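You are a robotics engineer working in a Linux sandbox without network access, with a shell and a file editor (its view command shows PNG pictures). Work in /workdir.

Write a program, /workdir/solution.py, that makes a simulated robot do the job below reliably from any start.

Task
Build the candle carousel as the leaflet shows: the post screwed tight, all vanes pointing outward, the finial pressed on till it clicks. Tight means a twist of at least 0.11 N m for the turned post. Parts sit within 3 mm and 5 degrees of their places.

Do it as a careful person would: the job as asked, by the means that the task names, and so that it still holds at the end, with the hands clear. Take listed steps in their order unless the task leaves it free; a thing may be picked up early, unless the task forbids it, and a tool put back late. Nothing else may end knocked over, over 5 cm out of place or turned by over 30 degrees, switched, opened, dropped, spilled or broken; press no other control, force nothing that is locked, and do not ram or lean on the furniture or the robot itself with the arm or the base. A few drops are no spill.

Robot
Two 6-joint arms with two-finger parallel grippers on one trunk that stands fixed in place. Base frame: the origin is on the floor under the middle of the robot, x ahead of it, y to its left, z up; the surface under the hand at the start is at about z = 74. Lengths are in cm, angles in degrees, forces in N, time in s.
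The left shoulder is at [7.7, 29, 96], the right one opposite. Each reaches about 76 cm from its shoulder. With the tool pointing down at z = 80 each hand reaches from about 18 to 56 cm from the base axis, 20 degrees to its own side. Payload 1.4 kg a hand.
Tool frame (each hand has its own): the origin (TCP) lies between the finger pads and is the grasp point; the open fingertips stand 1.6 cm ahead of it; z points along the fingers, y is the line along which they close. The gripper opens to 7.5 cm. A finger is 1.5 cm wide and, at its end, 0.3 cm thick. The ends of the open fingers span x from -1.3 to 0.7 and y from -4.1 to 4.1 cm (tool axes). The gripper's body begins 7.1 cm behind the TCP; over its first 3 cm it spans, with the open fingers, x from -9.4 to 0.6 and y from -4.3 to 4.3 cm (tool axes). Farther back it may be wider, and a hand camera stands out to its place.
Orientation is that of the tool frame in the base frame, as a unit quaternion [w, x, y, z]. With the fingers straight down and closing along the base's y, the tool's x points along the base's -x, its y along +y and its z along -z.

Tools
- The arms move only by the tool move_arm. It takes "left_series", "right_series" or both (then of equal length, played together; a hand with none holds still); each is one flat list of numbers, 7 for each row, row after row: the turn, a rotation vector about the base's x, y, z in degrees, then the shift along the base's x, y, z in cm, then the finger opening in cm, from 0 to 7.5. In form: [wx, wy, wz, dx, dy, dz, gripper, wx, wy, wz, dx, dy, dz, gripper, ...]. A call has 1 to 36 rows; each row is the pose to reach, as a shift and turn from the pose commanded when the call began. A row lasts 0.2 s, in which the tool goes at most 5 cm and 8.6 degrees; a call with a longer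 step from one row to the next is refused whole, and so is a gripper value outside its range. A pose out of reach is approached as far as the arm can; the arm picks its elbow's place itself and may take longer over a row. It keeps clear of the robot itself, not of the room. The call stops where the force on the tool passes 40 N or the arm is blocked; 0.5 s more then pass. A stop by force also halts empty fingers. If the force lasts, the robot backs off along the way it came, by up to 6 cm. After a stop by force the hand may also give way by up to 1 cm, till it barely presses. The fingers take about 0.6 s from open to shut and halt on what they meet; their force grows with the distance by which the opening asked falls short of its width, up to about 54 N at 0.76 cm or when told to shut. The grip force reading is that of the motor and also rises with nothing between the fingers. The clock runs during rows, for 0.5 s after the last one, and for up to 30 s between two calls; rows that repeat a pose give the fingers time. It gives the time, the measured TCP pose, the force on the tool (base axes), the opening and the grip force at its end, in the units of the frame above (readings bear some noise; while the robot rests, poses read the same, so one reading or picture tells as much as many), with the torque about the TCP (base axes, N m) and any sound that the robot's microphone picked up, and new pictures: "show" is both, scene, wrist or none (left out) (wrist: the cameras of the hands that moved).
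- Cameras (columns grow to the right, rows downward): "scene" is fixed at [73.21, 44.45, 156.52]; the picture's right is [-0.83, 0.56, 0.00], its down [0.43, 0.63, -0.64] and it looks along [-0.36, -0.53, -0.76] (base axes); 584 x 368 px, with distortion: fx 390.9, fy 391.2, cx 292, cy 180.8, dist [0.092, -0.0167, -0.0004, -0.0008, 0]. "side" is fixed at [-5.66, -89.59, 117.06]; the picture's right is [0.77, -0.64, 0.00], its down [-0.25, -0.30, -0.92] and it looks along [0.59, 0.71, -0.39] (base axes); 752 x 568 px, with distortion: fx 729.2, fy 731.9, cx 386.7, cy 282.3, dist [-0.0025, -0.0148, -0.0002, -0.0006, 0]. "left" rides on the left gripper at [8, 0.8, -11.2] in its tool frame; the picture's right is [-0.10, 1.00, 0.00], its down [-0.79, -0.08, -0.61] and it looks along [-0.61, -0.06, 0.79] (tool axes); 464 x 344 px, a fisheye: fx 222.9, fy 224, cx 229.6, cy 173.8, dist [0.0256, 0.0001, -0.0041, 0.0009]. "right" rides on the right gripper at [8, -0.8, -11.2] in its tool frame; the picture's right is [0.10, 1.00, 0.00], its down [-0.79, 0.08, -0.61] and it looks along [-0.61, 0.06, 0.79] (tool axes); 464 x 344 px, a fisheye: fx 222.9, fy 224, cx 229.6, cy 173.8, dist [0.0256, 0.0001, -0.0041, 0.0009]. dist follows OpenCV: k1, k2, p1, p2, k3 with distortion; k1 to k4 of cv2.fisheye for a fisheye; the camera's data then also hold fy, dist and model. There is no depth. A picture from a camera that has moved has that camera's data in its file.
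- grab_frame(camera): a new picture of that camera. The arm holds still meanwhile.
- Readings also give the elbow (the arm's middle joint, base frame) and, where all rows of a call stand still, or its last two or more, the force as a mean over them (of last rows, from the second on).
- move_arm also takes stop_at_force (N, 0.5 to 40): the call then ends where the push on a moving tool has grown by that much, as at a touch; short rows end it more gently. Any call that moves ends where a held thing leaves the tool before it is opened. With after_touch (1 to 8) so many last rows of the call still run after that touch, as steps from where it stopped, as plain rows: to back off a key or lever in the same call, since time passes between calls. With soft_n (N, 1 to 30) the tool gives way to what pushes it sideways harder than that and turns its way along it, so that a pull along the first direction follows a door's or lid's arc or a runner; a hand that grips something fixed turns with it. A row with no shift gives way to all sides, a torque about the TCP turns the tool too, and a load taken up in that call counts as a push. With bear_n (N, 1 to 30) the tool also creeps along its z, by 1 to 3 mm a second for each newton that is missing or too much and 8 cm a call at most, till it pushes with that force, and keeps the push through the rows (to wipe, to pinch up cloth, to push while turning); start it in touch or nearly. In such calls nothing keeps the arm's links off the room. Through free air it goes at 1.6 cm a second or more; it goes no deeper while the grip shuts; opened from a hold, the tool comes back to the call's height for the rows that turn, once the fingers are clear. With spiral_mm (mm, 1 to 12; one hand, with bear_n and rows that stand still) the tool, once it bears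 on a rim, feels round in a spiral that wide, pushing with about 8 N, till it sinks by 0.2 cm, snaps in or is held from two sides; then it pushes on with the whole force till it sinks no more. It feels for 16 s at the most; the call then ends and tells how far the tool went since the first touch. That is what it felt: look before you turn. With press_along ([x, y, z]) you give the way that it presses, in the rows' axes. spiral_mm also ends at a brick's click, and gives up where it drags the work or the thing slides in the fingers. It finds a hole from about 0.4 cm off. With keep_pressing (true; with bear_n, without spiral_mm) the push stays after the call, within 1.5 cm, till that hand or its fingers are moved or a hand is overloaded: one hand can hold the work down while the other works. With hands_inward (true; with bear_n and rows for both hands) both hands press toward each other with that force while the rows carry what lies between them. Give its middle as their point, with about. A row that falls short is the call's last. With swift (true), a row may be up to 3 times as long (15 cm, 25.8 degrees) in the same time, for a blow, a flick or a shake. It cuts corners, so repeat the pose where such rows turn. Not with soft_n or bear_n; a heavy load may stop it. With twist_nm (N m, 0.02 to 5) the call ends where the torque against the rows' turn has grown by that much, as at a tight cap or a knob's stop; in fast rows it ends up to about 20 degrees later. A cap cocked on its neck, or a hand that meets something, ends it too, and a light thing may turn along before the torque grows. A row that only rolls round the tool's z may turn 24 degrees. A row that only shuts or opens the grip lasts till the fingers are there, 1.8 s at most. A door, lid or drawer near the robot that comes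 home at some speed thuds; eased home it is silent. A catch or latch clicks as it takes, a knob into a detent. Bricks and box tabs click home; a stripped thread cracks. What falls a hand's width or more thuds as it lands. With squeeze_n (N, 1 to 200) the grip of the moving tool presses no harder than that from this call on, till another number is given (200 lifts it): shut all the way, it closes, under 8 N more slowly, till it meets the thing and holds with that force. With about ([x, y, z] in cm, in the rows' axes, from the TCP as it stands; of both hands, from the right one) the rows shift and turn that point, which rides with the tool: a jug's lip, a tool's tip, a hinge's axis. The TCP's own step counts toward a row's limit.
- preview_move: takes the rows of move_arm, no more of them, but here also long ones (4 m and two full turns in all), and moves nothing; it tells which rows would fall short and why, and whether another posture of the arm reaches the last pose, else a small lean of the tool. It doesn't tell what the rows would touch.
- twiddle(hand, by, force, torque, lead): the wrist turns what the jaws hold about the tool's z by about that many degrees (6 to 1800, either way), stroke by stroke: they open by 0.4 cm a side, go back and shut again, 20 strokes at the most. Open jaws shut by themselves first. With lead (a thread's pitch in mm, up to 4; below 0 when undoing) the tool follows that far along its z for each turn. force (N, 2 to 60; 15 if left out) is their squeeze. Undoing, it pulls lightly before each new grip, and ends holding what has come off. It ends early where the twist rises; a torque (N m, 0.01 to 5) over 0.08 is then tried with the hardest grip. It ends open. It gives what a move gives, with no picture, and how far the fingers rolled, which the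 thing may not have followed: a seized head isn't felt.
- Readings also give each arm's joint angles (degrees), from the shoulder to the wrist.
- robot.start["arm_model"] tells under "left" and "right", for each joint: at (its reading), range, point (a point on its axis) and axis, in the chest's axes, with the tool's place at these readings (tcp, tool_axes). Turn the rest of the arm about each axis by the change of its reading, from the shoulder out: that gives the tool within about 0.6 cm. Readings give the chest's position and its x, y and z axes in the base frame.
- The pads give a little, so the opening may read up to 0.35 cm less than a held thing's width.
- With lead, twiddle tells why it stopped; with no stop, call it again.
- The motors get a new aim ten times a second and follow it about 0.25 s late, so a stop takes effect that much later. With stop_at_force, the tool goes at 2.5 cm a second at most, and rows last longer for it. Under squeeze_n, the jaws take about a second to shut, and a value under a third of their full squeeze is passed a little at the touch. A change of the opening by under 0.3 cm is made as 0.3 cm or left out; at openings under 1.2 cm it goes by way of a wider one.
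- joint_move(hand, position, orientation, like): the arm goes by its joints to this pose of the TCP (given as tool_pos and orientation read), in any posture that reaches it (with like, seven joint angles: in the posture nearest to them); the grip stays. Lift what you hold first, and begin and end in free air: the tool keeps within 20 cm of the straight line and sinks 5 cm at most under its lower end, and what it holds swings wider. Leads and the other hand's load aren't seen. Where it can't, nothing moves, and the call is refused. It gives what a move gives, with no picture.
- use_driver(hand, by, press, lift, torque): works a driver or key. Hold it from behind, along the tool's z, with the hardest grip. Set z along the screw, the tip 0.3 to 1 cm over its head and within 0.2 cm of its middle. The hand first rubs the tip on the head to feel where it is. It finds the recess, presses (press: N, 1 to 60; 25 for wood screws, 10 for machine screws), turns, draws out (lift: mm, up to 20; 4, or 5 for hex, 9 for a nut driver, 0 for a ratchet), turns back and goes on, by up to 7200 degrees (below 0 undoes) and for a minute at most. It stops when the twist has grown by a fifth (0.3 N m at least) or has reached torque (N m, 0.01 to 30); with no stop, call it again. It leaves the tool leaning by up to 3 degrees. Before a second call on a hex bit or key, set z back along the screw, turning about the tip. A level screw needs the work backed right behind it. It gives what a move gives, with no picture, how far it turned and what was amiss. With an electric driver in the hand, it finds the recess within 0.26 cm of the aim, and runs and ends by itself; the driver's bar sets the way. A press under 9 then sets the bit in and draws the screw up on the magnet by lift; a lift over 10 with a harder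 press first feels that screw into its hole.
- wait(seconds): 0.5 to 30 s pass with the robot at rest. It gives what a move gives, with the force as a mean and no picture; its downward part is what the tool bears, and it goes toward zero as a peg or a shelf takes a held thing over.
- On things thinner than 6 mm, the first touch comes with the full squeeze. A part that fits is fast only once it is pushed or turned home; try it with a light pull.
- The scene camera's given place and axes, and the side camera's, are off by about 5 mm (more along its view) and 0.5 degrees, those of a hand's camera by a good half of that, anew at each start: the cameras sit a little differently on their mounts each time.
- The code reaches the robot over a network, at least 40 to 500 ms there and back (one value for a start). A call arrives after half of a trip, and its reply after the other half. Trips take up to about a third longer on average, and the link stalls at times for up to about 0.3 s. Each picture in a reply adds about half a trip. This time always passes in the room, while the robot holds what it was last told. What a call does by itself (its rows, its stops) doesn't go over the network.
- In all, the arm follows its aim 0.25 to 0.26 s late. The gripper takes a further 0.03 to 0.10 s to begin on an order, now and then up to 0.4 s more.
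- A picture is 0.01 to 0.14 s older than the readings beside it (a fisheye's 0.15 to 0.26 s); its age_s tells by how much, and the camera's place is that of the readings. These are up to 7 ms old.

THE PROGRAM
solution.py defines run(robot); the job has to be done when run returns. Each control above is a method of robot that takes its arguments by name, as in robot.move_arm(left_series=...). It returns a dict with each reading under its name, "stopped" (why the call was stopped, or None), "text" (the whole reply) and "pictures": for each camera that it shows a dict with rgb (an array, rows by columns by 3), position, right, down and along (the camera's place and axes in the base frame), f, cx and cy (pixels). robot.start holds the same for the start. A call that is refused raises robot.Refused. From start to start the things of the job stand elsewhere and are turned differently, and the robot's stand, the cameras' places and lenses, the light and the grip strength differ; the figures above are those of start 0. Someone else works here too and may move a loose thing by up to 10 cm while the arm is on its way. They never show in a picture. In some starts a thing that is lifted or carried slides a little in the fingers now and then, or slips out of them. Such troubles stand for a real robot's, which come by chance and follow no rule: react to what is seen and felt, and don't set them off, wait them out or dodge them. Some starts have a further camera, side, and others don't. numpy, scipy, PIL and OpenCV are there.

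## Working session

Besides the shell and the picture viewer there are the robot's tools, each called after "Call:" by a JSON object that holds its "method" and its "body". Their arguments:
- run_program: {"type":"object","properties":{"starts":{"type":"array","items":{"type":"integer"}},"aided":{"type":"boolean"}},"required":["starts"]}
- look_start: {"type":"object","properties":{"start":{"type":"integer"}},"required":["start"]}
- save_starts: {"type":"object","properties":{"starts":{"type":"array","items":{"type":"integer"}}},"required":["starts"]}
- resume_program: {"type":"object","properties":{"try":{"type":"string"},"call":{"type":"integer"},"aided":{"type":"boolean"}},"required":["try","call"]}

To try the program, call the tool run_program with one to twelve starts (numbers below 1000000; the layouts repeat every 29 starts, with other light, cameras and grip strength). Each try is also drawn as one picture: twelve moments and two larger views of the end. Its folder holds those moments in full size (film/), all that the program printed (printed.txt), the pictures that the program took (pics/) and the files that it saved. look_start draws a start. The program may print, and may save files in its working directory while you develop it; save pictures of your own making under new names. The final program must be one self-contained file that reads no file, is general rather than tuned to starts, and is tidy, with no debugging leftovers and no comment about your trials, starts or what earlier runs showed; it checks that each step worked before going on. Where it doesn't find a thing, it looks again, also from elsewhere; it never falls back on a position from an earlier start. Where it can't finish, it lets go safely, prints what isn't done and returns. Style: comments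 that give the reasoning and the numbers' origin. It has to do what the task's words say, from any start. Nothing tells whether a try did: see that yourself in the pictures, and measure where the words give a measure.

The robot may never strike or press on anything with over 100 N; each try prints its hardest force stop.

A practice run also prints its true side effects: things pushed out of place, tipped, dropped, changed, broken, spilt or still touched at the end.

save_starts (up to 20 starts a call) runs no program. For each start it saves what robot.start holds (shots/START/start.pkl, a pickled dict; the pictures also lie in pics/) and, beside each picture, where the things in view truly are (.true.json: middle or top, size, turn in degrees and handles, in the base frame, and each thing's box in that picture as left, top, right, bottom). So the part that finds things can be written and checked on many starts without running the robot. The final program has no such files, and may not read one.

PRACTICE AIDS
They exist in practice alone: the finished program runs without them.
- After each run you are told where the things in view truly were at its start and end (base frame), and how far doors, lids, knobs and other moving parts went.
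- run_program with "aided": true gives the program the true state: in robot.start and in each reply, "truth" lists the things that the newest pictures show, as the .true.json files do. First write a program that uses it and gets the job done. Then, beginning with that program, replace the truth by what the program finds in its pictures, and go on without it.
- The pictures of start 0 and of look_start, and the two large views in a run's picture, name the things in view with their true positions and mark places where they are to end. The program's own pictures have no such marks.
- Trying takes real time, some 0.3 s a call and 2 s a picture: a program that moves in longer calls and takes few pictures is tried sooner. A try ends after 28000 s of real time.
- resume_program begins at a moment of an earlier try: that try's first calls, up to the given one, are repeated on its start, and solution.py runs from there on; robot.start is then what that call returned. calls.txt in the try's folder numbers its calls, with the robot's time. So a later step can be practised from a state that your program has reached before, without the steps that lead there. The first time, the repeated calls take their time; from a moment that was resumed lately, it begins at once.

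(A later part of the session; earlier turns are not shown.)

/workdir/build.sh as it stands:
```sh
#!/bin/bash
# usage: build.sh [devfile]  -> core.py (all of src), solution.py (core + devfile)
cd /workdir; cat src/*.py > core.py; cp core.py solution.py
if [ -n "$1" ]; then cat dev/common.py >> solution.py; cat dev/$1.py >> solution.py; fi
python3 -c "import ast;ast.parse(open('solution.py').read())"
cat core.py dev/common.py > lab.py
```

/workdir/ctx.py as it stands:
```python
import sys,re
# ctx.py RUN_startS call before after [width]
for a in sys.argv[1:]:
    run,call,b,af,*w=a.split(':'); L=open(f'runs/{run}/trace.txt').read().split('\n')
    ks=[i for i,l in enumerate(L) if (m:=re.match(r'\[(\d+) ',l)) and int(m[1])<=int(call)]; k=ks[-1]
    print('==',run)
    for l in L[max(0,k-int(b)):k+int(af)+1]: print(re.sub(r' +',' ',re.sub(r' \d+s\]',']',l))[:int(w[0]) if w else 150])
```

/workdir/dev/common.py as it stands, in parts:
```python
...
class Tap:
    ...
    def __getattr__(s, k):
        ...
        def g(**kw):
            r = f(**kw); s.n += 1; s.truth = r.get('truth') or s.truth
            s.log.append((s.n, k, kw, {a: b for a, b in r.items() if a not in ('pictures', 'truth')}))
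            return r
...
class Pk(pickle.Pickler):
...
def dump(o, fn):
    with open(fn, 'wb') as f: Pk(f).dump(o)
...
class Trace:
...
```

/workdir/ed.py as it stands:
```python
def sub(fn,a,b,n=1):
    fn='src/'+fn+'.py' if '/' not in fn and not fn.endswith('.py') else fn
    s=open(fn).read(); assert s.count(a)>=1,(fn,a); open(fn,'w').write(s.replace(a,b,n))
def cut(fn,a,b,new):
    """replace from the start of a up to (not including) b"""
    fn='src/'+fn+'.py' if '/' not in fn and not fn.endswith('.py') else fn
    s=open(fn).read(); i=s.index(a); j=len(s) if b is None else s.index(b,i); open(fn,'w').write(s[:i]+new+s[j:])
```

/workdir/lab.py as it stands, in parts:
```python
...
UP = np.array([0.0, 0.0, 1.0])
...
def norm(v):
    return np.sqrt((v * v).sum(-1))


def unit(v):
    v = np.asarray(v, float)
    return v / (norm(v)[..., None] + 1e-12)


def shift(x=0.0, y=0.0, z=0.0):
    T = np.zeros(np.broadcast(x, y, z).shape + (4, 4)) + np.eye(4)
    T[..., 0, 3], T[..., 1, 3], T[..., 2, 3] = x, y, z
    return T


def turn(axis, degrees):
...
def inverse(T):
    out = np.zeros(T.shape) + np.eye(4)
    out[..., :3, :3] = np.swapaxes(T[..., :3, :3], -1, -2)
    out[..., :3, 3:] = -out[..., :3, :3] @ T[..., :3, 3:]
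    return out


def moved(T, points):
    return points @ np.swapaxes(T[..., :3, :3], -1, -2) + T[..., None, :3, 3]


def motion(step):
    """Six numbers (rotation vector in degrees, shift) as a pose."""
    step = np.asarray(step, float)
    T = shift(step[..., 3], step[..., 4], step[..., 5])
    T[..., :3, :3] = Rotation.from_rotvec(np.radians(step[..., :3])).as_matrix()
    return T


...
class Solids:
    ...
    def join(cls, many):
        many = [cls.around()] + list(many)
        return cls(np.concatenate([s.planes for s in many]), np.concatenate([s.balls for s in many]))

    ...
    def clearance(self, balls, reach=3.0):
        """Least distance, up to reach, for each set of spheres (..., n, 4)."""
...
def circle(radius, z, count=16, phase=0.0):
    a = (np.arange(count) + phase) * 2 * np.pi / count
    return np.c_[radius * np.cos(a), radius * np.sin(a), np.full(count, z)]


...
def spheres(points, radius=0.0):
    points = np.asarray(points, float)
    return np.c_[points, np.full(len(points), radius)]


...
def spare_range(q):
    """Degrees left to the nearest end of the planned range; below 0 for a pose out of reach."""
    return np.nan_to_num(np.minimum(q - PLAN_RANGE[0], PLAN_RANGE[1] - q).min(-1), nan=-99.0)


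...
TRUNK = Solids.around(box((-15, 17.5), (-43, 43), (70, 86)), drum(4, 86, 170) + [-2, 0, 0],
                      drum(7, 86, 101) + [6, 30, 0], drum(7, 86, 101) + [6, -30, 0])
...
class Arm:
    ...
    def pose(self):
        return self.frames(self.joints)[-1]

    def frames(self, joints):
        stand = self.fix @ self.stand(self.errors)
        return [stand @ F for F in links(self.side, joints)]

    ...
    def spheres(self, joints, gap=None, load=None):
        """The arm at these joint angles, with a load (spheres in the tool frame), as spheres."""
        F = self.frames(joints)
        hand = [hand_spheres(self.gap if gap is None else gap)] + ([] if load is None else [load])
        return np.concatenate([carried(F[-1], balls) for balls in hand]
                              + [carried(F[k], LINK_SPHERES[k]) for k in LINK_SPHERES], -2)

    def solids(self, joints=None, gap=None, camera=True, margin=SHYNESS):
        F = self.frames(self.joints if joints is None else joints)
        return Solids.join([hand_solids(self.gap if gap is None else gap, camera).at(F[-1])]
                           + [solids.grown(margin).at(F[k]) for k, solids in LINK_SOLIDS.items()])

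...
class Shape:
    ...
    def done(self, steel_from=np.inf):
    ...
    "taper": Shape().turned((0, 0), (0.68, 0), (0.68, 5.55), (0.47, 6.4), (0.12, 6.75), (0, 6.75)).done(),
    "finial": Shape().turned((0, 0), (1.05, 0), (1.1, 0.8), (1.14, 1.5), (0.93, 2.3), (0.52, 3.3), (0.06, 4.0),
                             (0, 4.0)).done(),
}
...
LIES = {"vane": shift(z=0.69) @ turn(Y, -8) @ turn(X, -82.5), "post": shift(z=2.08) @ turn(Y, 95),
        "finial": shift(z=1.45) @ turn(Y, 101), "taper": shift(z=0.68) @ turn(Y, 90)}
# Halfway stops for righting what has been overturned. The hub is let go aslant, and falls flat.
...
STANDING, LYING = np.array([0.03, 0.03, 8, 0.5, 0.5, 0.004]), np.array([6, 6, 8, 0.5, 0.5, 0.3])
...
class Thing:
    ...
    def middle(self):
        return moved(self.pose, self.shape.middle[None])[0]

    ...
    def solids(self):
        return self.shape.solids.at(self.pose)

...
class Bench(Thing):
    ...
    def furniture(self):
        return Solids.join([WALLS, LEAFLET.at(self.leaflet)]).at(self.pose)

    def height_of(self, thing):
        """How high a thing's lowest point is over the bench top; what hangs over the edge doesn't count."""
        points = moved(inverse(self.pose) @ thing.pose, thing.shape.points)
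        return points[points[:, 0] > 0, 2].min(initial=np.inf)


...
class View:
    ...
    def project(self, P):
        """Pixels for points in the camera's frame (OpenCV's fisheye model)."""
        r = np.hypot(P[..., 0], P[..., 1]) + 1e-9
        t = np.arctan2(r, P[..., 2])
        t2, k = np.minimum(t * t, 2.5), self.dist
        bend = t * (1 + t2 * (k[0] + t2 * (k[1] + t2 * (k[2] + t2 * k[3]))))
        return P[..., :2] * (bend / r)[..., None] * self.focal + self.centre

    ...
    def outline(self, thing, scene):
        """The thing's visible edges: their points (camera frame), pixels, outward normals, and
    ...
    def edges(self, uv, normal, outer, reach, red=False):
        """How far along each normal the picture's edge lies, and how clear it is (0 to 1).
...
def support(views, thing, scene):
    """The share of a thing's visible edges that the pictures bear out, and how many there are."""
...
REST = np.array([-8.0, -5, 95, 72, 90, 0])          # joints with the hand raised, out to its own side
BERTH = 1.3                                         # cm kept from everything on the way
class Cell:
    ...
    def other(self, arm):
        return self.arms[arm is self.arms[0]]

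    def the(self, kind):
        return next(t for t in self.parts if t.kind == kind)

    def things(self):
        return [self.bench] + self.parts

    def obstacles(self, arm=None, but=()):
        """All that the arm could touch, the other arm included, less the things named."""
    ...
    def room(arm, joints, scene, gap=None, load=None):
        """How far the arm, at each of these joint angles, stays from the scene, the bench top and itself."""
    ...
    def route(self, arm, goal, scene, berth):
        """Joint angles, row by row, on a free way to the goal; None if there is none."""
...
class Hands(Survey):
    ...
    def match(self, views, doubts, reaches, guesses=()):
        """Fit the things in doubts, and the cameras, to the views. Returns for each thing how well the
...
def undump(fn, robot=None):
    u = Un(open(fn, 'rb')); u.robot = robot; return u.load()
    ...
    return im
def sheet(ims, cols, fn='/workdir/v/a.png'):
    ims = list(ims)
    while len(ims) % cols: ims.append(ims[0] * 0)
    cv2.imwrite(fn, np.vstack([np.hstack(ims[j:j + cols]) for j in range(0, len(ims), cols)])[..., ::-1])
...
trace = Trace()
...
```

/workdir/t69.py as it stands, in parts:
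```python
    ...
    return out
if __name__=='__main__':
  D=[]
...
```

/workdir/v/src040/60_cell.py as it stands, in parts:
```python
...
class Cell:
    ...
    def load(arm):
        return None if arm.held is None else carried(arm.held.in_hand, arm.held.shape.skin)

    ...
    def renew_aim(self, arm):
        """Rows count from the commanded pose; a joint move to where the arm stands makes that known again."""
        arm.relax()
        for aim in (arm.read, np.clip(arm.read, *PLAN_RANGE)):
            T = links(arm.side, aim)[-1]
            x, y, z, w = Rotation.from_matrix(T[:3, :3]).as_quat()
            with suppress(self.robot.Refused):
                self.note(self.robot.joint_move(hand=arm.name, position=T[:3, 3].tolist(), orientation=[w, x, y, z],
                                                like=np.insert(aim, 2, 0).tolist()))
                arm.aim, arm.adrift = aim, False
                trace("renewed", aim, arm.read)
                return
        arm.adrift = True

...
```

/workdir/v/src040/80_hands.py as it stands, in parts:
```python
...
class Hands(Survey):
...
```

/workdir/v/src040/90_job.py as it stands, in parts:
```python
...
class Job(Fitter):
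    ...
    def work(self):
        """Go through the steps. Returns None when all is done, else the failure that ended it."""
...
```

```bash
cd /workdir && cat > /tmp/e.py <<'EOF'
import sys; sys.path.insert(0,'/workdir')
from ed import *
sub('40_shapes', """(1.05, 0), (1.1, 0.8), (1.14, 1.5), (0.93, 2.3), (0.52, 3.3), (0.06, 4.0),
                             (0, 4.0)).done(),""", """(1.04, 0), (1.16, 1.55), (1.07, 2.05), (0.68, 2.9), (0.42, 3.4), (0.04, 4.0),
                             (0, 4.0)).done(),""")
sub('40_shapes', '"finial": shift(z=1.45) @ turn(Y, 101)', '"finial": shift(z=1.47) @ turn(Y, 102)')
EOF
python3 /tmp/e.py; ./build.sh full; cat > t95.py <<'EOF'
from lab import *
import lab; lab.trace.__class__.__call__=lambda *a:None
for n in (625,902,925,949,1000,1025):
    c=undump(f'runs/040_start59/s{n}.pkl'); f=c.the('finial'); p0=f.pose; out=[]
    for d in (np.array([.9,.9,8,.5,.5,.02]),LYING/2,LYING,LYING*(2,2,1,1,1,.3)):
        f.pose=p0; sh=c.match(c.views[-1:],{f:d},(7,5,3,2)); out.append(f'{f.tilt:.0f} low {c.bench.height_of(f):.2f} s {sh[f]:.2f}')
    ax=unit(np.cross(UP,p0[:3,2])); m=shift(*moved(p0,np.array([[0,0,2.05]]))[0]-1.07*UP); f.pose=m@motion(np.r_[ax*13,0,0,0])@inverse(m)@p0
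    sh=c.match(c.views[-1:],{f:LYING/2},(7,5,3,2)); out.append(f'{f.tilt:.0f} low {c.bench.height_of(f):.2f} s {sh[f]:.2f}')
    print(n,' | '.join(out))
EOF
OMP_NUM_THREADS=1 python3 t95.py; python3 ctx.py 040_start68:340:0:0; grep -n "FAILURE" runs/040_start68/trace.txt | cut -c1-200
```

```text
625 101 low 0.00 s 0.85 | 106 low -0.16 s 0.91 | 110 low -0.29 s 0.97 | 113 low 0.02 s 0.92 | 114 low 0.00 s 0.94
902 101 low 0.01 s 0.65 | 101 low -0.01 s 0.66 | 101 low -0.06 s 0.66 | 101 low 0.01 s 0.66 | 114 low 0.06 s 0.91
925 101 low 0.01 s 0.68 | 102 low -0.01 s 0.69 | 103 low -0.06 s 0.70 | 102 low 0.01 s 0.69 | 114 low 0.07 s 0.90
949 101 low 0.01 s 0.65 | 101 low -0.01 s 0.66 | 102 low -0.07 s 0.67 | 102 low 0.00 s 0.66 | 115 low 0.06 s 0.90
1000 102 low 0.02 s 0.71 | 103 low -0.00 s 0.73 | 103 low -0.05 s 0.73 | 103 low 0.01 s 0.70 | 114 low 0.06 s 0.90
1025 101 low 0.01 s 0.66 | 101 low -0.02 s 0.66 | 101 low -0.09 s 0.66 | 100 low -0.00 s 0.63 | 114 low 0.05 s 0.86
== 040_start68
[340] pick socket left 8 0 [66.1 20.2 75.6] 43
25:[86 389s] FAILURE Blocked('no way was found to take the post') choose < fetch < fit < step < work
44:[129 480s] FAILURE Failed("the post can't be brought to its place as it is held") best_of < landing < put_down < fetch < fit < step < work
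246:[504 1286s] FAILURE Lost('the taper is not where it was') expect < leave < fit < step < work
276:[602 1513s] FAILURE Failed("the left arm can't reach that far") glide < line_up < enter < fit < step < work
297:[637 1626s] FAILURE Lost('the taper is not where it was') expect < measure < enter < fit < step < work
337:[695 1793s] FAILURE Failed("the left arm can't reach that far") glide < line_up < enter < fit < step < work
344:[710 1839s] FAILURE Failed("the left arm can't reach that far") glide < line_up < enter < fit < step < work
397:[797 2106s] FAILURE Lost('the taper is not where it was') expect < pick < fetch < fit < step < work
431:[866 2245s] FAILURE Lost('the taper is not where it was') expect < pick < fetch < fit < step < work
450:[979 2525s] FAILURE Failed('not found: taper') recover < step < work
491:[1205 3049s] FAILURE Failed('not found: taper') recover < step < work
521:[1374 3434s] FAILURE Failed('the right arm fell short of its goal') travel < viewpoint < sweep < search < recover < step < work
562:[1604 3957s] FAILURE Failed('not found: taper') recover < step < work
603:[1834 4504s] FAILURE Failed('not found: taper') recover < step < work
644:[2081 5055s] FAILURE Failed('not found: taper') recover < step < work
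647:[2087 5066s] FAILURE Stopped('the right arm was stopped: out of reach') send < follow < travel < viewpoint < sweep < inspect < step < work
688:[2315 5630s] FAILURE Failed('not found: taper') recover < step < work
729:[2549 6205s] FAILURE Failed('not found: taper') recover < step < work
770:[2779 6755s] FAILURE Failed('not found: taper') recover < step < work
811:[3019 7304s] FAILURE Failed('not found: taper') recover < step < work
```

```bash
cd /workdir && sed -n '205,345p' runs/040_start68/trace.txt | sed 's/ [0-9]*s\]/]/' | tr -s ' ' | cut -c1-165
```

```text
[441] watch [-22.21 6.5 10.43]
[443] look socket 0.63 [ 0.07 -0.01 -0.1 ] base 0.88 [-0.02 0.04 0. ]
[443] off [-0.03 -0.1 2.18] [-0.03 0.11 0.46] grip [-0.29 -1.2 -0.01 -0.12 0. 0.15]
[447] look socket 0.62 [-0.02 0.04 0.02] base 0.87 [0. 0. 0.]
[447] off [0.15 0.24 1.53] [ 7.56 -6.19 -0.15] grip [-0.05 0.06 0.02 0. 0. 0. ]
[452] look socket 0.57 [-0. -0.12 0. ] base 0.85 [-0.09 -0.07 0. ]
[452] off [ 0.05 -0.01 0.2 ] [-0.46 0.06 0.66] grip [-0.01 0.03 -0.01 0.01 0. 0. ]
[452] dip socket True True
[453] sink 3 [ 0.19 -0.05 -0.23 0.03 -0.09 0.12] [8.5, 0.6, 0.4] 
[458] look base 0.87 [-0.01 -0.02 0. ] socket 0.68 [0.04 0.05 0.1 ]
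[458] left [ 0.57 -0.48 -0.01 0.01 0.07 0.1 ]
[458] STEP 458 cpu 124 fitted 5
[458] pick taper left 6 0 [55.2 11.7 78. ] 34
[460] look taper 0.68 [-0.04 -0.02 -0.04]
[462] guessed taper 0.46 18 0
[462] look taper 0.46 [0.02 0.01 0.01]
[466] closed 1.27 [ 0.21 0.28 -0.45 -0.12 0.02 0. ]
[468] look taper 0.61 [ 0.01 -0.09 -0.04]
[471] watch [ -2.67 -18.53 6.65]
[473] guessed taper 0.41 113 118
[473] look taper 0.41 [0.04 0.07 0.06] socket 0.68 [ 0.01 -0.03 0.02] base 0.8 [0.03 0.01 0. ]
[473] off [-0.16 0.12 3.11] [ 0.84 0.76 -0.09] grip [ 0. -0.62 0.04 -0.09 -0. -0. ]
[479] guessed taper 0.41 115 123
[479] look taper 0.54 [ 0.06 -0. -0.85] socket 0.67 [ 0.07 -0.03 -0.07] base 0.84 [0.01 0.01 0. ]
[479] off [-0.06 0.09 1.2 ] [-1.53 -0.72 0.88] grip [-0.03 10.46 0.01 0.21 -0. 0.24]
[484] guessed taper 0.44 120 128
[484] look taper 0.57 [-0.13 0.1 0.75] socket 0.71 [-0.02 0.03 0.01] base 0.84 [-0. 0.02 0. ]
[484] off [ 0.03 -0.15 3.17] [1.04 1.06 0.76] grip [ 0.28 2.12 -0.16 -0.04 -0. -0.68]
[489] guessed taper 0.54 121 131
[489] look taper 0.64 [ 0.03 0.1 -1.17] socket 0.71 [-0.01 -0.04 -0.01] base 0.83 [ 0.01 -0.01 0. ]
[489] off [0.02 0.04 1.01] [ 0.65 -0.5 0.37] grip [-0.51 0.03 0.33 0.01 0. -0.11]
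[494] guessed taper 0.42 116 120
[494] look taper 0.42 [-0. -0.13 -0.12] socket 0.7 [0.02 0.07 0. ] base 0.82 [0.01 0.02 0. ]
[494] off [-0.1 -0.09 2.05] [-1.33 -0.08 0.46] grip [-0.03 -0. 0.01 -0. 0. -0. ]
[497] guessed taper 0.53 120 127
[497] look taper 0.6 [-0.08 0.32 -1.48] socket 0.68 [-0.01 -0.02 0. ] base 0.83 [-0.01 -0. 0. ]
[497] off [ 0.05 0.31 -0.16] [ 1.23 -0.33 0.48] grip [-0.44 0.07 0.28 -0.01 0. -0.38]
[497] dip taper False True
[499] sink 3 [ 1.39 0.83 0.23 -0.61 1.01 -0.87] [5.0, -6.9, -2.3] 
[504] guessed taper 0.13 99 0
[504] look socket 0.65 [0.01 0.07 0.01] base 0.87 [0.02 0.01 0. ] taper 0.13 [ 0.38 -0.35 -0.52]
[504] FAILURE Lost('the taper is not where it was') expect < leave < fit < step < work
[516] guessed taper 0.08 270 271
[516] guessed taper 0.08 271 270
[516] inspect [('base', (0.88)), ('taper', (0.08)), ('socket', (0.75)), ('post', (0.71)), ('socket', (0.66)), ('socket', (0.74)), ('socket', (0.69))]
[516] seated? taper 0.0 [ 0.26 -0.3 0.01 0.11 0.09 -0. ]
[516] seated? taper 0.03 [-1.86 12.16 5.61 0.17 -0.63 0.26]
[516] seated? taper 0.0 [ 0.3 -0.11 0.02 0.04 0.11 0. ]
[516] seated? taper 0.08 [10.26 5.51 3.48 0.12 -0.36 0.19]
[533] found 0 [] missing ['taper'] [[59.0, -30.0, 75.0], [59.0, -30.0, 75.0], [61.0, -25.0, 75.0]]
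[533] found 0 [] missing ['taper'] [[50.0, -5.0, 75.0], [59.0, -30.0, 75.0], [59.0, -30.0, 75.0]]
[533] found 0 [] missing ['taper'] [[50.0, -5.0, 75.0], [59.0, -30.0, 75.0], [59.0, -30.0, 75.0]]
[561] found 0 [] missing ['taper'] [[69.0, -55.0, 75.0], [69.0, -55.0, 75.0], [62.0, -28.0, 75.0]]
[561] found 0 [] missing ['taper'] [[54.0, 30.0, 77.0], [69.0, -55.0, 75.0], [49.0, -4.0, 75.0]]
[561] found 0 [] missing ['taper'] [[69.0, -55.0, 75.0], [68.0, -54.0, 75.0], [50.0, -5.0, 75.0]]
[569] found 0 [] missing ['taper'] [[74.0, -52.0, 75.0], [74.0, -52.0, 75.0], [74.0, -51.0, 75.0]]
[569] found 0 [] missing ['taper'] [[74.0, -52.0, 75.0], [74.0, -52.0, 75.0], [74.0, -51.0, 75.0]]
[569] found 0 [] missing ['taper'] [[74.0, -52.0, 75.0], [74.0, -52.0, 75.0], [74.0, -51.0, 75.0]]
[585] found 1 [('taper', ([39.7, 11.4, 76.4]), 123)] missing [] []
[585] STEP 585 cpu 189 fitted 5
[585] pick taper left 6 0 [55.4 26.1 78. ] 34
[587] look taper 0.68 [-0.04 -0.02 -0.01]
[589] guessed taper 0.42 16 0
[589] look taper 0.42 [0.02 0.01 0.01]
[595] closed 1.27 [-0.06 0.63 -0.28 -0.01 -0.03 -0.03]
[597] guessed taper 0.53 22 44
[597] look taper 0.79 [ 0.61 -1.28 -0.98]
[600] watch [ -1.41 -19.35 9.91]
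[602] guessed taper 0.41 113 133
[602] look taper 0.7 [1.19 0.35 1.27] socket 0.64 [ 0.09 0.02 -0.04] base 0.88 [0.02 0.05 0. ]
[602] off [-0.12 1.15 4.63] [18.89 12.58 -0.75] grip [-0.65 -2.61 0.43 -0.32 -0. -0.38]
[602] FAILURE Failed("the left arm can't reach that far") glide < line_up < enter < fit < step < work
[612] inspect [('base', (0.9)), ('socket', (0.72)), ('post', (0.78)), ('socket', (0.74)), ('socket', (0.77)), ('socket', (0.71))]
[612] STEP 612 cpu 198 fitted 5
[614] watch [ -4.4 -18.23 8.75]
[616] guessed taper 0.51 123 126
[616] look taper 0.51 [0.05 0.1 0.07] socket 0.67 [-0.01 -0.06 0.07] base 0.88 [0.01 0.03 0. ]
[616] off [0.02 0.16 2.88] [-0.16 0.02 0.42] grip [-0.02 -0.01 0.01 -0.02 0. -0.07]
[619] guessed taper 0.42 119 129
[619] look taper 0.6 [ 0.1 0.07 -1.71] socket 0.67 [ 0.01 0.01 -0.02] base 0.88 [0.01 0.01 0. ]
[619] off [0.08 0.06 0.49] [-1.41 -1.94 0.21] grip [-0.73 10.38 0.43 -0.1 0.01 0.42]
[624] guessed taper 0.26 111 118
[624] look taper 0.39 [-0.36 0.38 -0.25] socket 0.72 [0.01 0.01 0.01] base 0.86 [-0.01 -0. 0. ]
[624] off [-0.21 0.4 1.97] [ 7.38 4.12 -1.36] grip [ 0.07 -16.87 -0.05 0.38 -0. -0.01]
[629] guessed taper 0.31 111 119
[629] look taper 0.43 [-0.1 0.24 -0.19] socket 0.68 [-0.03 -0.01 -0.01] base 0.88 [-0. -0. 0.]
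[629] off [-0.02 0.44 1.81] [ 4.22 -0.9 -0.33] grip [ -0.67 -21.44 0.39 -0.03 0. 0.14]
[634] guessed taper 0.26 111 118
[634] look taper 0.37 [-0.41 0.47 -0.18] socket 0.72 [0.01 0. 0.03] base 0.87 [-0. -0. 0.]
[634] off [-0.28 0.54 2.1 ] [8.19 3.15 0.87] grip [ -0.16 -18.37 0.16 -0.04 0. 0.13]
[637] guessed taper 0.33 111 113
[637] look taper 0.33 [ 0.14 -0.33 0.12] socket 0.67 [-0.02 0.01 -0.01] base 0.85 [-0. -0. 0.]
[637] FAILURE Lost('the taper is not where it was') expect < measure < enter < fit < step < work
[646] inspect [('base', (0.95)), ('socket', (0.75)), ('post', (0.66)), ('socket', (0.68)), ('socket', (0.79)), ('socket', (0.66))]
[646] STEP 646 cpu 231 fitted 5
[646] put taper [44.4 5.8 74. ] 0 0
[648] guessed taper 0.16 9 33
[648] look taper 0.66 [ 0.54 -2.95 1.2 ]
[650] down [ 0.24 0.44 0.22 -0.17 0.02 -0.4 ]
[654] guessed taper 0.34 19 21
[654] look taper 0.34 [-0.39 0.23 -0. ]
[654] STEP 654 cpu 234 fitted 5
[654] pick taper left 6 0 [55.4 33.3 78. ] 34
[656] look taper 0.71 [-0.05 -0.06 -0. ]
[658] guessed taper 0.44 17 0
[658] look taper 0.44 [ 0.02 0.02 -0. ]
[662] closed 1.31 [ 0.23 0.52 -0.38 0.02 -0.03 -0.03]
[664] guessed taper 0.52 29 42
[664] look taper 0.78 [ 0.77 -0.97 -0.79]
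[667] watch [ -3.69 -19.26 8.42]
[669] guessed taper 0.46 126 138
[669] look taper 0.66 [-0.98 0.47 0.95] socket 0.77 [0.01 0.03 0.07] base 0.88 [ 0.02 0.03 -0. ]
[669] off [-0.88 0.55 4.03] [ 7.47 8.71 -0.13] grip [-0.32 -0.26 0.2 0.29 -0. -0.84]
[675] guessed taper 0.52 127 133
[675] look taper 0.6 [ 0.07 0.19 -1.64] socket 0.75 [-0.03 -0.05 -0.01] base 0.86 [-0.02 -0.02 0. ]
[675] off [ 0.15 -0.06 0.86] [0.54 0.3 1.09] grip [ 0.12 -10.12 -0.03 0.32 -0. -0.34]
[679] guessed taper 0.37 118 124
[679] look taper 0.51 [-0.01 -0.04 0.41] socket 0.69 [0.01 0.04 0.01] base 0.87 [0. 0.05 0. ]
[679] off [-0.05 -0.04 2.63] [-0.31 0.49 -1.35] grip [ 0.38 -12.09 -0.11 0.4 -0. -0.19]
[684] guessed taper 0.38 120 132
[684] look taper 0.58 [ 0.29 -0.14 -1.37] socket 0.73 [ 0. 0.03 -0.01] base 0.89 [0.01 0.02 0. ]
[684] off [ 0.14 -0.02 0.67] [-3.12 -2.46 -0.05] grip [ 0.2 7.64 -0.11 -0.1 -0. 0.16]
[689] guessed taper 0.37 122 124
[689] look taper 0.37 [ 0.2 -0.12 0.07] socket 0.79 [0.03 0.02 0.01] base 0.88 [ 0.01 -0.01 0. ]
[689] off [ 0.15 -0.18 2.36] [-2.8 -3.5 0.92] grip [ 0.09 3.61 -0.05 0. -0. -0. ]
[692] guessed taper 0.34 117 124
[692] look taper 0.44 [-0.54 0.28 0.48] socket 0.76 [ 0.01 -0.01 0.01] base 0.87 [ 0.01 -0. -0. ]
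[692] off [-0.84 0.28 1.72] [ 5.65 6.57 -0.24] grip [ -0.16 -16.57 0.14 0.36 -0. 0.07]
[692] dip taper False False
[695] guessed taper 0.36 121 127
[695] look taper 0.47 [ 1.57 -1.02 1.04] socket 0.77 [-0.01 -0. -0.02] base 0.88 [-0.01 -0.02 0. ]
[695] off [ 1.37 -1.14 4.16] [-16.6 -17.9 -0.7] grip [-0.26 0.92 0.12 0.6 0. -0.94]
[695] FAILURE Failed("the left arm can't reach that far") glide < line_up < enter < fit < step < work
[704] inspect [('base', (0.87)), ('socket', (0.76)), ('post', (0.76)), ('socket', (0.73)), ('socket', (0.73)), ('socket', (0.59))]
[704] STEP 704 cpu 277 fitted 5
[708] watch [ 7.01 -20.39 4.2 ]
[710] guessed taper 0.43 113 122
[710] look taper 0.65 [1.32 0.46 1.6 ] socket 0.51 [-0.2 0.16 0.02] base 0.88 [-0.01 0.1 0. ]
[710] off [-0.81 1.15 4.67] [14.9 16.37 -0.18] grip [-0.28 -3.4 0.17 -0.26 0. -0.78]
[710] FAILURE Failed("the left arm can't reach that far") glide < line_up < enter < fit < step < work
[719] inspect [('base', (0.94)), ('socket', (0.73)), ('post', (0.74)), ('socket', (0.7)), ('socket', (0.72)), ('socket', (0.72))]
```

```bash
cd /workdir && ls runs/040_start68/pics | grep -E "^(46[0-9]|47[0-9])_.*png" | tr '\n' ' '; cat mont.py; python3 - <<'EOF'
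import cv2,numpy as np,glob
fs=[f for n in (460,462,468,472,473,478,479) for f in glob.glob(f'/workdir/runs/040_start68/pics/{n}_*.png')]
print(fs)
ims=[cv2.imread(f) for f in fs[:6]]
while len(ims)<6: ims.append(ims[0]*0)
cv2.imwrite('/workdir/v/a.png',np.vstack([np.hstack(ims[:3]),np.hstack(ims[3:6])]))
EOF
```

```text
461_left.png 468_left.png 470_left.png 476_left.png import sys,cv2,numpy as np
fs=sys.argv[2:]; cols=int(sys.argv[1]); H=None; g=[]
for f in fs:
    im=cv2.imread(f); 
    W=1500//cols; im=cv2.resize(im,(W,W*3//4),interpolation=cv2.INTER_AREA if im.shape[1]>W else cv2.INTER_CUBIC); im=(255*(im/255.)**.8).astype(np.uint8)
    cv2.putText(im,f.split('/')[-1][:-4],(3,14),0,0.5,(0,255,255),1); g.append(im)
while len(g)%cols: g.append(g[0]*0)
cv2.imwrite('/workdir/v/a.png',np.vstack([np.hstack(g[j:j+cols]) for j in range(0,len(g),cols)]))
['/workdir/runs/040_start68/pics/468_left.png']
```

View /workdir/v/a.png

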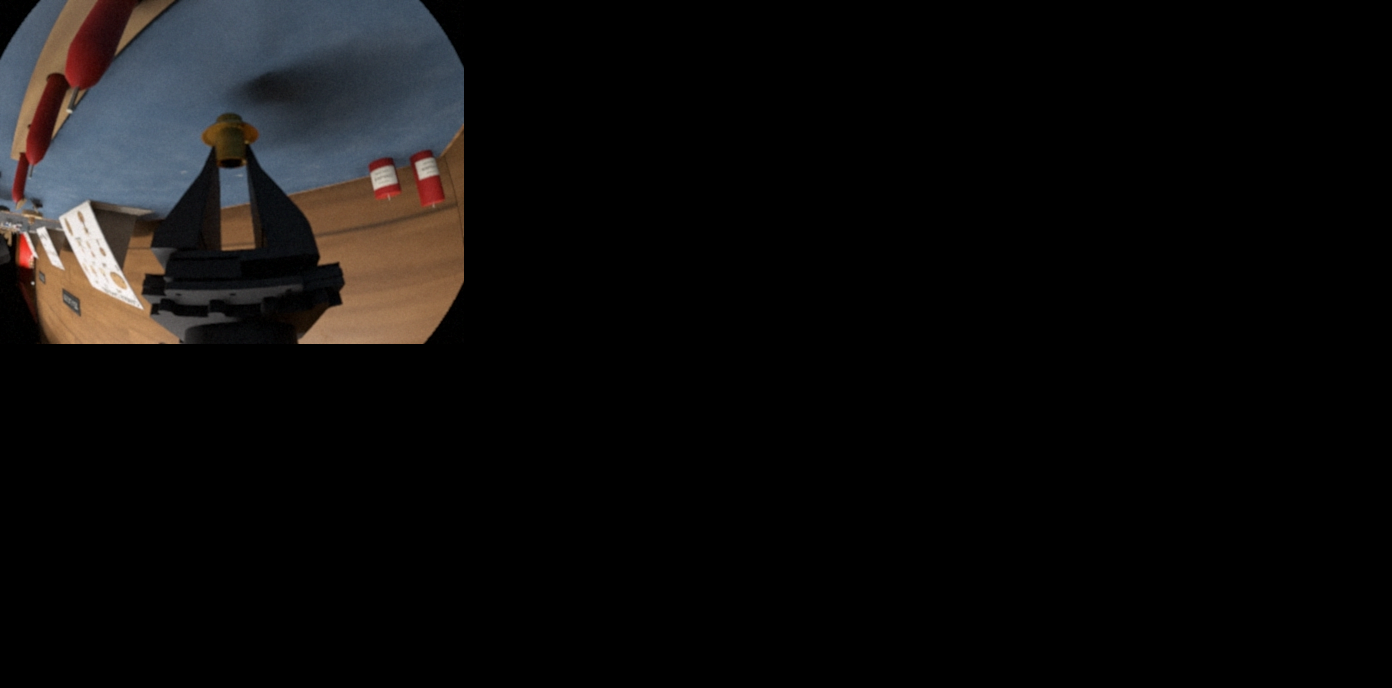

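```bash
cd /workdir && cat sh.py; python3 sh.py 040_start68:470:505
```

```text
import cv2,sys,os,numpy as np
ims=[]
for a in sys.argv[1:]:
    run,lo,hi,*st=a.split(':'); d=f'runs/{run}/shots'; ns=[n for n in sorted(int(f[:-4]) for f in os.listdir(d)) if int(lo)<=n<=int(hi)][::int(st[0]) if st else 1]
    for n in ns:
        im=cv2.imread(f'{d}/{n}.jpg'); o=np.zeros((260,520,3),np.uint8); o[:,:im.shape[1]]=im[:,:520]; cv2.putText(o,f'{run[9:]}:{n}',(2,14),0,.5,(0,255,255),1); ims.append(o)
while len(ims)%3: ims.append(ims[0]*0)
cv2.imwrite('v/a.png',np.vstack([np.hstack(ims[i:i+3]) for i in range(0,len(ims),3)]))
```

View /workdir/v/a.png

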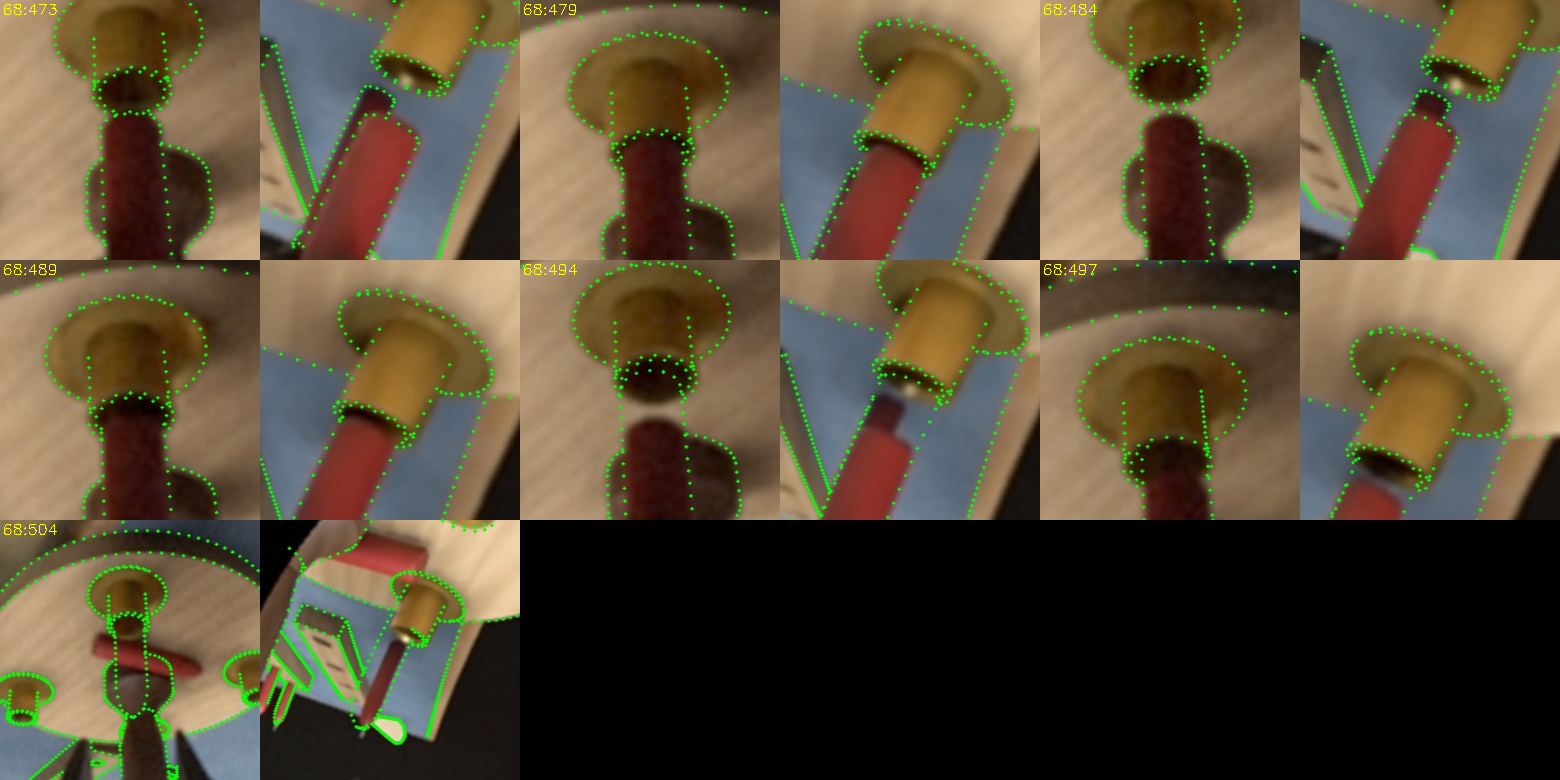

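```bash
cd /workdir && cat > t98.py <<'EOF'
from lab import *
import lab,sys; lab.trace.__class__.__call__=lambda *a:None
def marked(v,t,c,cm=5,size=400):
    P=moved(inverse(v.pose),t.middle[None]); u,w=v.project(P)[0]; h=cm*v.focal[0]/norm(P[0]); z=size/(2*h)
    M=np.array([[z,0,size/2-z*u],[0,z,size/2-z*w]]); im=cv2.warpAffine(v.image,M,(size,size),flags=cv2.INTER_CUBIC); im=(255*(im/255.)**.55).astype(np.uint8)
    scene=Solids.join(o.solids() for o in c.things()); _,uv,n,outer=v.outline(t,scene)
    if len(uv):
        o,cl,_=v.edges(uv,n,outer,2,t.kind=='taper'); s=np.minimum(cl*2.5,1)*np.exp(-.5*(o/.9)**2)
        for p,k in zip(uv,s):
            q=M@np.r_[p,1]; cv2.circle(im,(int(q[0]),int(q[1])),2,(int(255*(1-k)),int(255*k),255*int(k<.2)),-1)
        cv2.putText(im,'%.2f n%d'%support([v],t,scene),(3,14),0,.5,(255,255,0),1)
    return im
if __name__=='__main__':
  ims=[]
  for a in sys.argv[1:]:
    c=undump(f'runs/{a}.pkl'); t=next((x.held for x in c.arms if x.held),None) or c.current
    for v in c.views[-2:]: ims.append(marked(v,t,c))
  sheet(ims,4)
EOF
OMP_NUM_THREADS=1 python3 t98.py 040_start68/f602 040_start68/f695 040_start68/f710 040_start68/f637
```

```text
(no output)
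```

View /workdir/v/a.png

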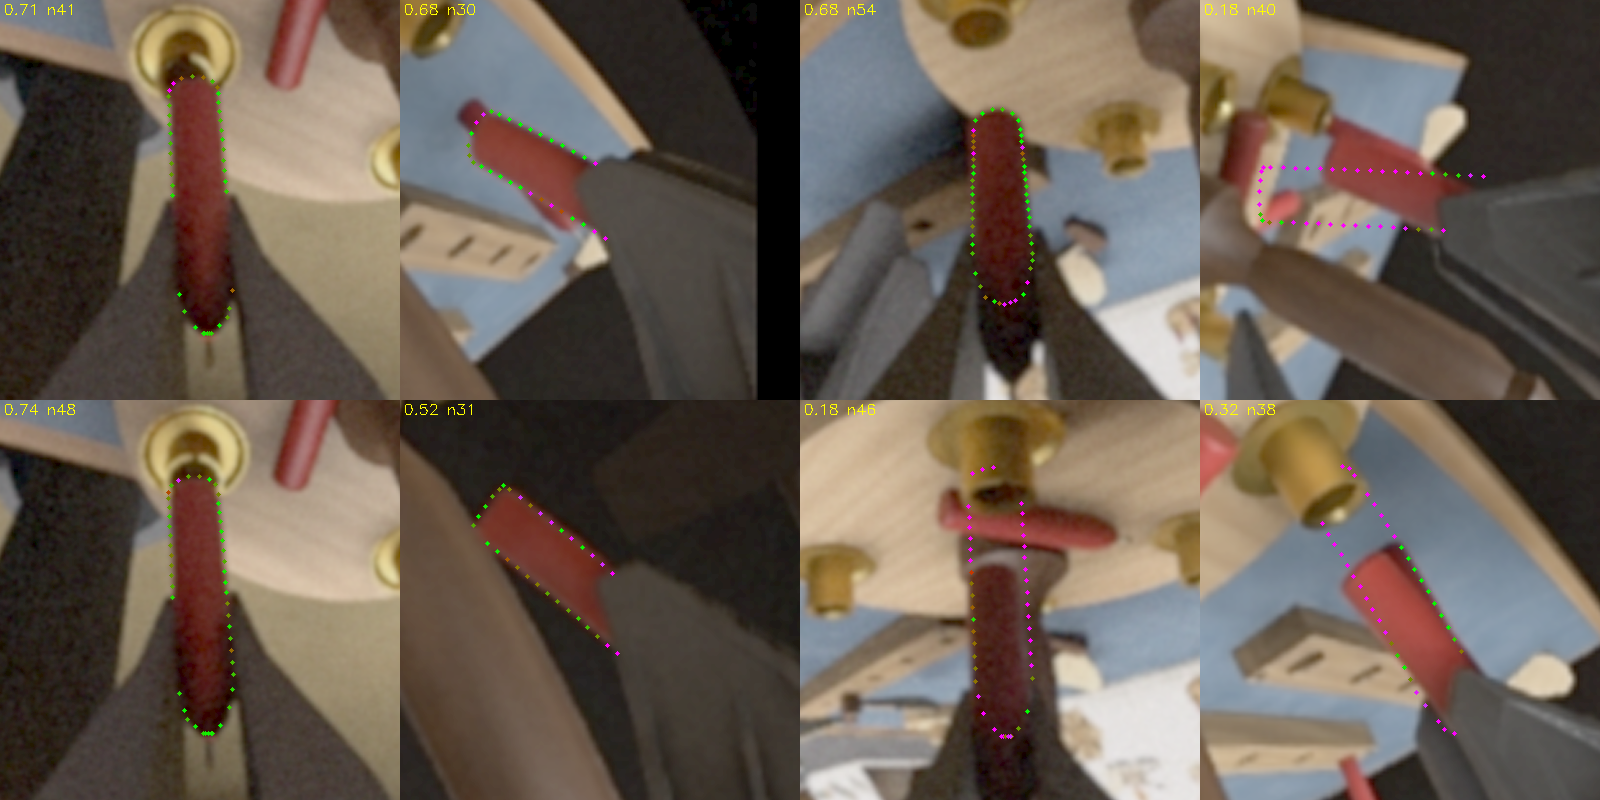

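```bash
cd /workdir && ls runs/040_start58/pics/*.png | wc -l; grep -c grab_frame runs/040_start58/calls.txt; head -20 runs/040_start58/calls.txt | cut -c1-150; ls runs/040_start58/pics | head -20 | tr '\n' ' '; cat runs/040_start58/pics/$(ls runs/040_start58/pics | grep json | sed -n 8p); ls runs/040_start68/pics/*.png | wc -l; grep -c grab_frame runs/040_start68/calls.txt; python3 - <<'EOF'
import sys; sys.path.insert(0,'/workdir')
from lab import *
c=undump('/workdir/runs/040_start58/end.pkl'); print(len(c.log)); print([(l[0],l[1]) for l in c.log[:14]]); print(c.log[3][3].keys(), c.log[2][3].keys())
EOF
```

```text
311
307
1 3.6 s move_arm
2 6.9 s move_arm
3 10.9 s move_arm
4 11.3 s grab_frame
5 15.7 s move_arm
6 16.1 s grab_frame
7 22.2 s move_arm
8 22.6 s grab_frame
9 31.0 s move_arm
10 31.4 s grab_frame
11 38.9 s move_arm
12 39.3 s grab_frame
13 46.3 s move_arm
14 46.7 s grab_frame
15 51.1 s move_arm
16 51.5 s grab_frame
17 57.6 s move_arm
18 58.0 s grab_frame
19 67.0 s move_arm
20 67.5 s grab_frame
000_left.json 000_left.png 000_right.json 000_right.png 000_scene.json 000_scene.png 000_side.json 000_side.png 005_left.json 005_left.png 008_right.json 008_right.png 011_left.json 011_left.png 014_right.json 014_right.png 017_left.json 017_left.png 020_right.json 020_right.png {"position": [48.19, -9.2, 101.69], "right": [-0.4013, -0.8924, -0.2063], "down": [-0.8037, 0.2351, 0.5466], "along": [-0.4393, 0.3852, -0.8115], "f": 222.9, "cx": 229.6, "cy": 173.8, "fy": 224.0, "dist": [0.0256, 0.0001, -0.0041, 0.0009], "model": "fisheye", "age_s": 0.228}1364
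1360
903
[(1, 'move_arm'), (2, 'move_arm'), (3, 'move_arm'), (4, 'grab_frame'), (5, 'move_arm'), (6, 'grab_frame'), (7, 'move_arm'), (8, 'grab_frame'), (9, 'move_arm'), (10, 'grab_frame'), (11, 'move_arm'), (12, 'grab_frame'), (13, 'move_arm'), (14, 'grab_frame')]
dict_keys(['stopped', 'text', 'taken']) dict_keys(['stopped', 'text', 'time', 'left_tool_pos', 'left_orientation', 'left_ft_force', 'left_moment', 'left_finger_gap', 'left_grasp_force', 'left_joint angles', 'left_elbow', 'right_tool_pos', 'right_orientation', 'right_ft_force', 'right_moment', 'right_finger_gap', 'right_grasp_force', 'right_joint angles', 'right_elbow', "left joints allow a turn about the tool's z of", 'chest position', 'chest axes'])
```

```bash
cd /workdir && cat > replay.py <<'EOF'
# replay.py SRC RUN.. : replays a run with its own code, dumping the state before each match -> m/RUN/call.pkl
import sys,os,glob,json,types
src=sys.argv[1]
code=''.join(open(f).read() for f in sorted(glob.glob(f'v/{src}/*.py')))+open('dev/common.py').read()
exec(compile(code,'old','exec'),globals())
Trace.__call__=lambda *a:None
def shot(*a,**k): pass
def save_step(c): pass
def trace_failure(c,e):
    if isinstance(e,Off): raise SystemExit(f'off track {e}')
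class Off(Exception): pass
class Fake:
    class Refused(Exception): pass
    def __init__(s,run,log,n):
        s.start={}; s.log={l[0]:l for l in log}; s.n=n
        fs=sorted((f for f in glob.glob(f'runs/{run}/pics/*.png') if not os.path.basename(f).startswith('000')),key=lambda f:int(os.path.basename(f).split('_')[0]))
        s.pics=dict(zip([l[0] for l in log if l[1]=='grab_frame'],fs))
    def __getattr__(s,k):
        def g(**kw):
            if s.n+1 not in s.log: raise Off('end')
            n,name,args,r=s.log[s.n+1]
            if name!=k:
                if k=='joint_move': raise s.Refused()
                raise Off(f'{n} {name} {k}')
            for a in kw:
                if a.endswith('series') and (a not in args or len(args[a])!=len(kw[a]) or np.abs(np.subtract(args[a],kw[a])).max()>.3): raise Off(f'{n} series')
            s.n+=1; r=dict(r)
            if k=='grab_frame':
                p=json.load(open(s.pics[n][:-3]+'json')); p['rgb']=cv2.imread(s.pics[n])[...,::-1].copy(); r['pictures']={kw['camera']:p}
            return r
        return g
old=Hands.match
def match(self,views,doubts,reaches,guesses=()):
    keep=self.views,self.log; self.views,self.log=views,[]
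    held=any(t.in_hand is not None for t in doubts); import io
    b=io.BytesIO(); Pk(b).dump((self,doubts,reaches,guesses)); self.views,self.log=keep
    shares=old(self,views,doubts,reaches,guesses)
    if len(views)<3 and (held or min(s if s is not None else 1 for s in shares.values())<.62):
        who=[f.name for f in traceback.extract_stack()][-4]
        open(f'm/{RUN}/{self.robot.n}_{who}_{list(doubts)[0].kind}.pkl','wb').write(b.getvalue())
    return shares
Hands.match=match
for RUN in sys.argv[2:]:
    os.makedirs(f'm/{RUN}',exist_ok=True); log=undump(f'runs/{RUN}/end.pkl').log
    steps=sorted(int(os.path.basename(f)[1:-4]) for f in glob.glob(f'runs/{RUN}/s[0-9]*.pkl')); n=steps[0]
    while n is not None:
        fake=Fake(RUN,log,n); tap=Tap(fake); tap.n=n; c=undump(f'runs/{RUN}/s{n}.pkl',tap); c.log=[]
        try:
            sys.stdout=open(os.devnull,'w'); c.work(); msg='done'; n=None
        except SystemExit as e: msg=str(e); n=next((s for s in steps if s>tap.n),None)
        sys.stdout=sys.__stdout__; print(RUN,tap.n,msg,flush=True)
        if tap.n>1300: break
EOF
export OMP_NUM_THREADS=1 OPENBLAS_NUM_THREADS=1; (python3 replay.py src040 040_start68 040_start58 040_start59 040_start60 040_start61 040_start62 > /tmp/r1.txt 2>&1 &); (python3 replay.py src040 040_start66 040_start69 040_start70 040_start71 040_start72 040_start75 > /tmp/r2.txt 2>&1 &) ; sleep 200; cat /tmp/r1.txt /tmp/r2.txt; ls m/040_start68 | wc -l
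```

```text
040_start66 946 done
60
```

```bash
cd /workdir && cat > t99.py <<'EOF'
from lab import *
import lab; lab.trace.__class__.__call__=lambda *a:None
c=undump('runs/040_start70/f926.pkl')
for a in c.arms:
    sc=c.obstacles(a); q=a.joints
    print(a.name,q,a.pose[:3,3],a.pose[:3,2],'room',c.room(a,q[None],sc),'rest room',c.room(a,REST[None],sc),'other',c.other(a).solids().clearance(a.spheres(q),20), 'spare',spare_range(q))
    print(' elbow',[F[:3,3] for F in a.frames(q)])
    print(' things',min((t.solids().clearance(a.spheres(q),20),t.kind) for t in c.parts), 'furn',c.bench.furniture().clearance(a.spheres(q),20),'trunk',TRUNK.clearance(a.spheres(q),20))
    for b in (BERTH,BERTH/3): 
        p=c.route(a,REST,sc,b); print('  route',None if p is None else len(p))
EOF
OMP_NUM_THREADS=1 python3 t99.py
```

```text
left [ 70.02  73.4   57.18 -16.25 144.26  99.89] [ 41.06 -30.54  84.65] [ 0.95 -0.22 -0.22] room [-0.78] rest room [3.] other -0.7787413678775863 spare 10.108629627182665
 elbow [array([ 6.65, 30.3 , 95.64]), array([ 7.34, 28.42, 95.66]), array([ 15.95,   4.68, 103.36]), array([ 23.99, -16.42,  92.12]), array([ 26.39, -22.74,  89.11]), array([ 41.06, -30.54,  84.65])]
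 things (np.float64(4.180932569304634), 'vane') furn 20.0 trunk 2.0899266610968237
  route None
  route None
right [ -7.2   69.29  30.23  59.87  59.33 -72.23] [ 64.69 -32.73  85.  ] [ 0.37  0.47 -0.8 ] room [2.15] rest room [3.] other 2.153700189292053 spare 10.232459587150824
 elbow [array([  5.46, -30.28,  96.1 ]), array([  7.44, -30.53,  96.12]), array([ 31.87, -33.55, 105.66]), array([ 56.82, -36.65, 107.73]), array([ 59.46, -36.98, 100.83]), array([ 64.69, -32.73,  85.  ])]
 things (np.float64(7.516584973216226), 'vane') furn 14.814553804945835 trunk 8.248189228309826
  route 22
  route 22
```

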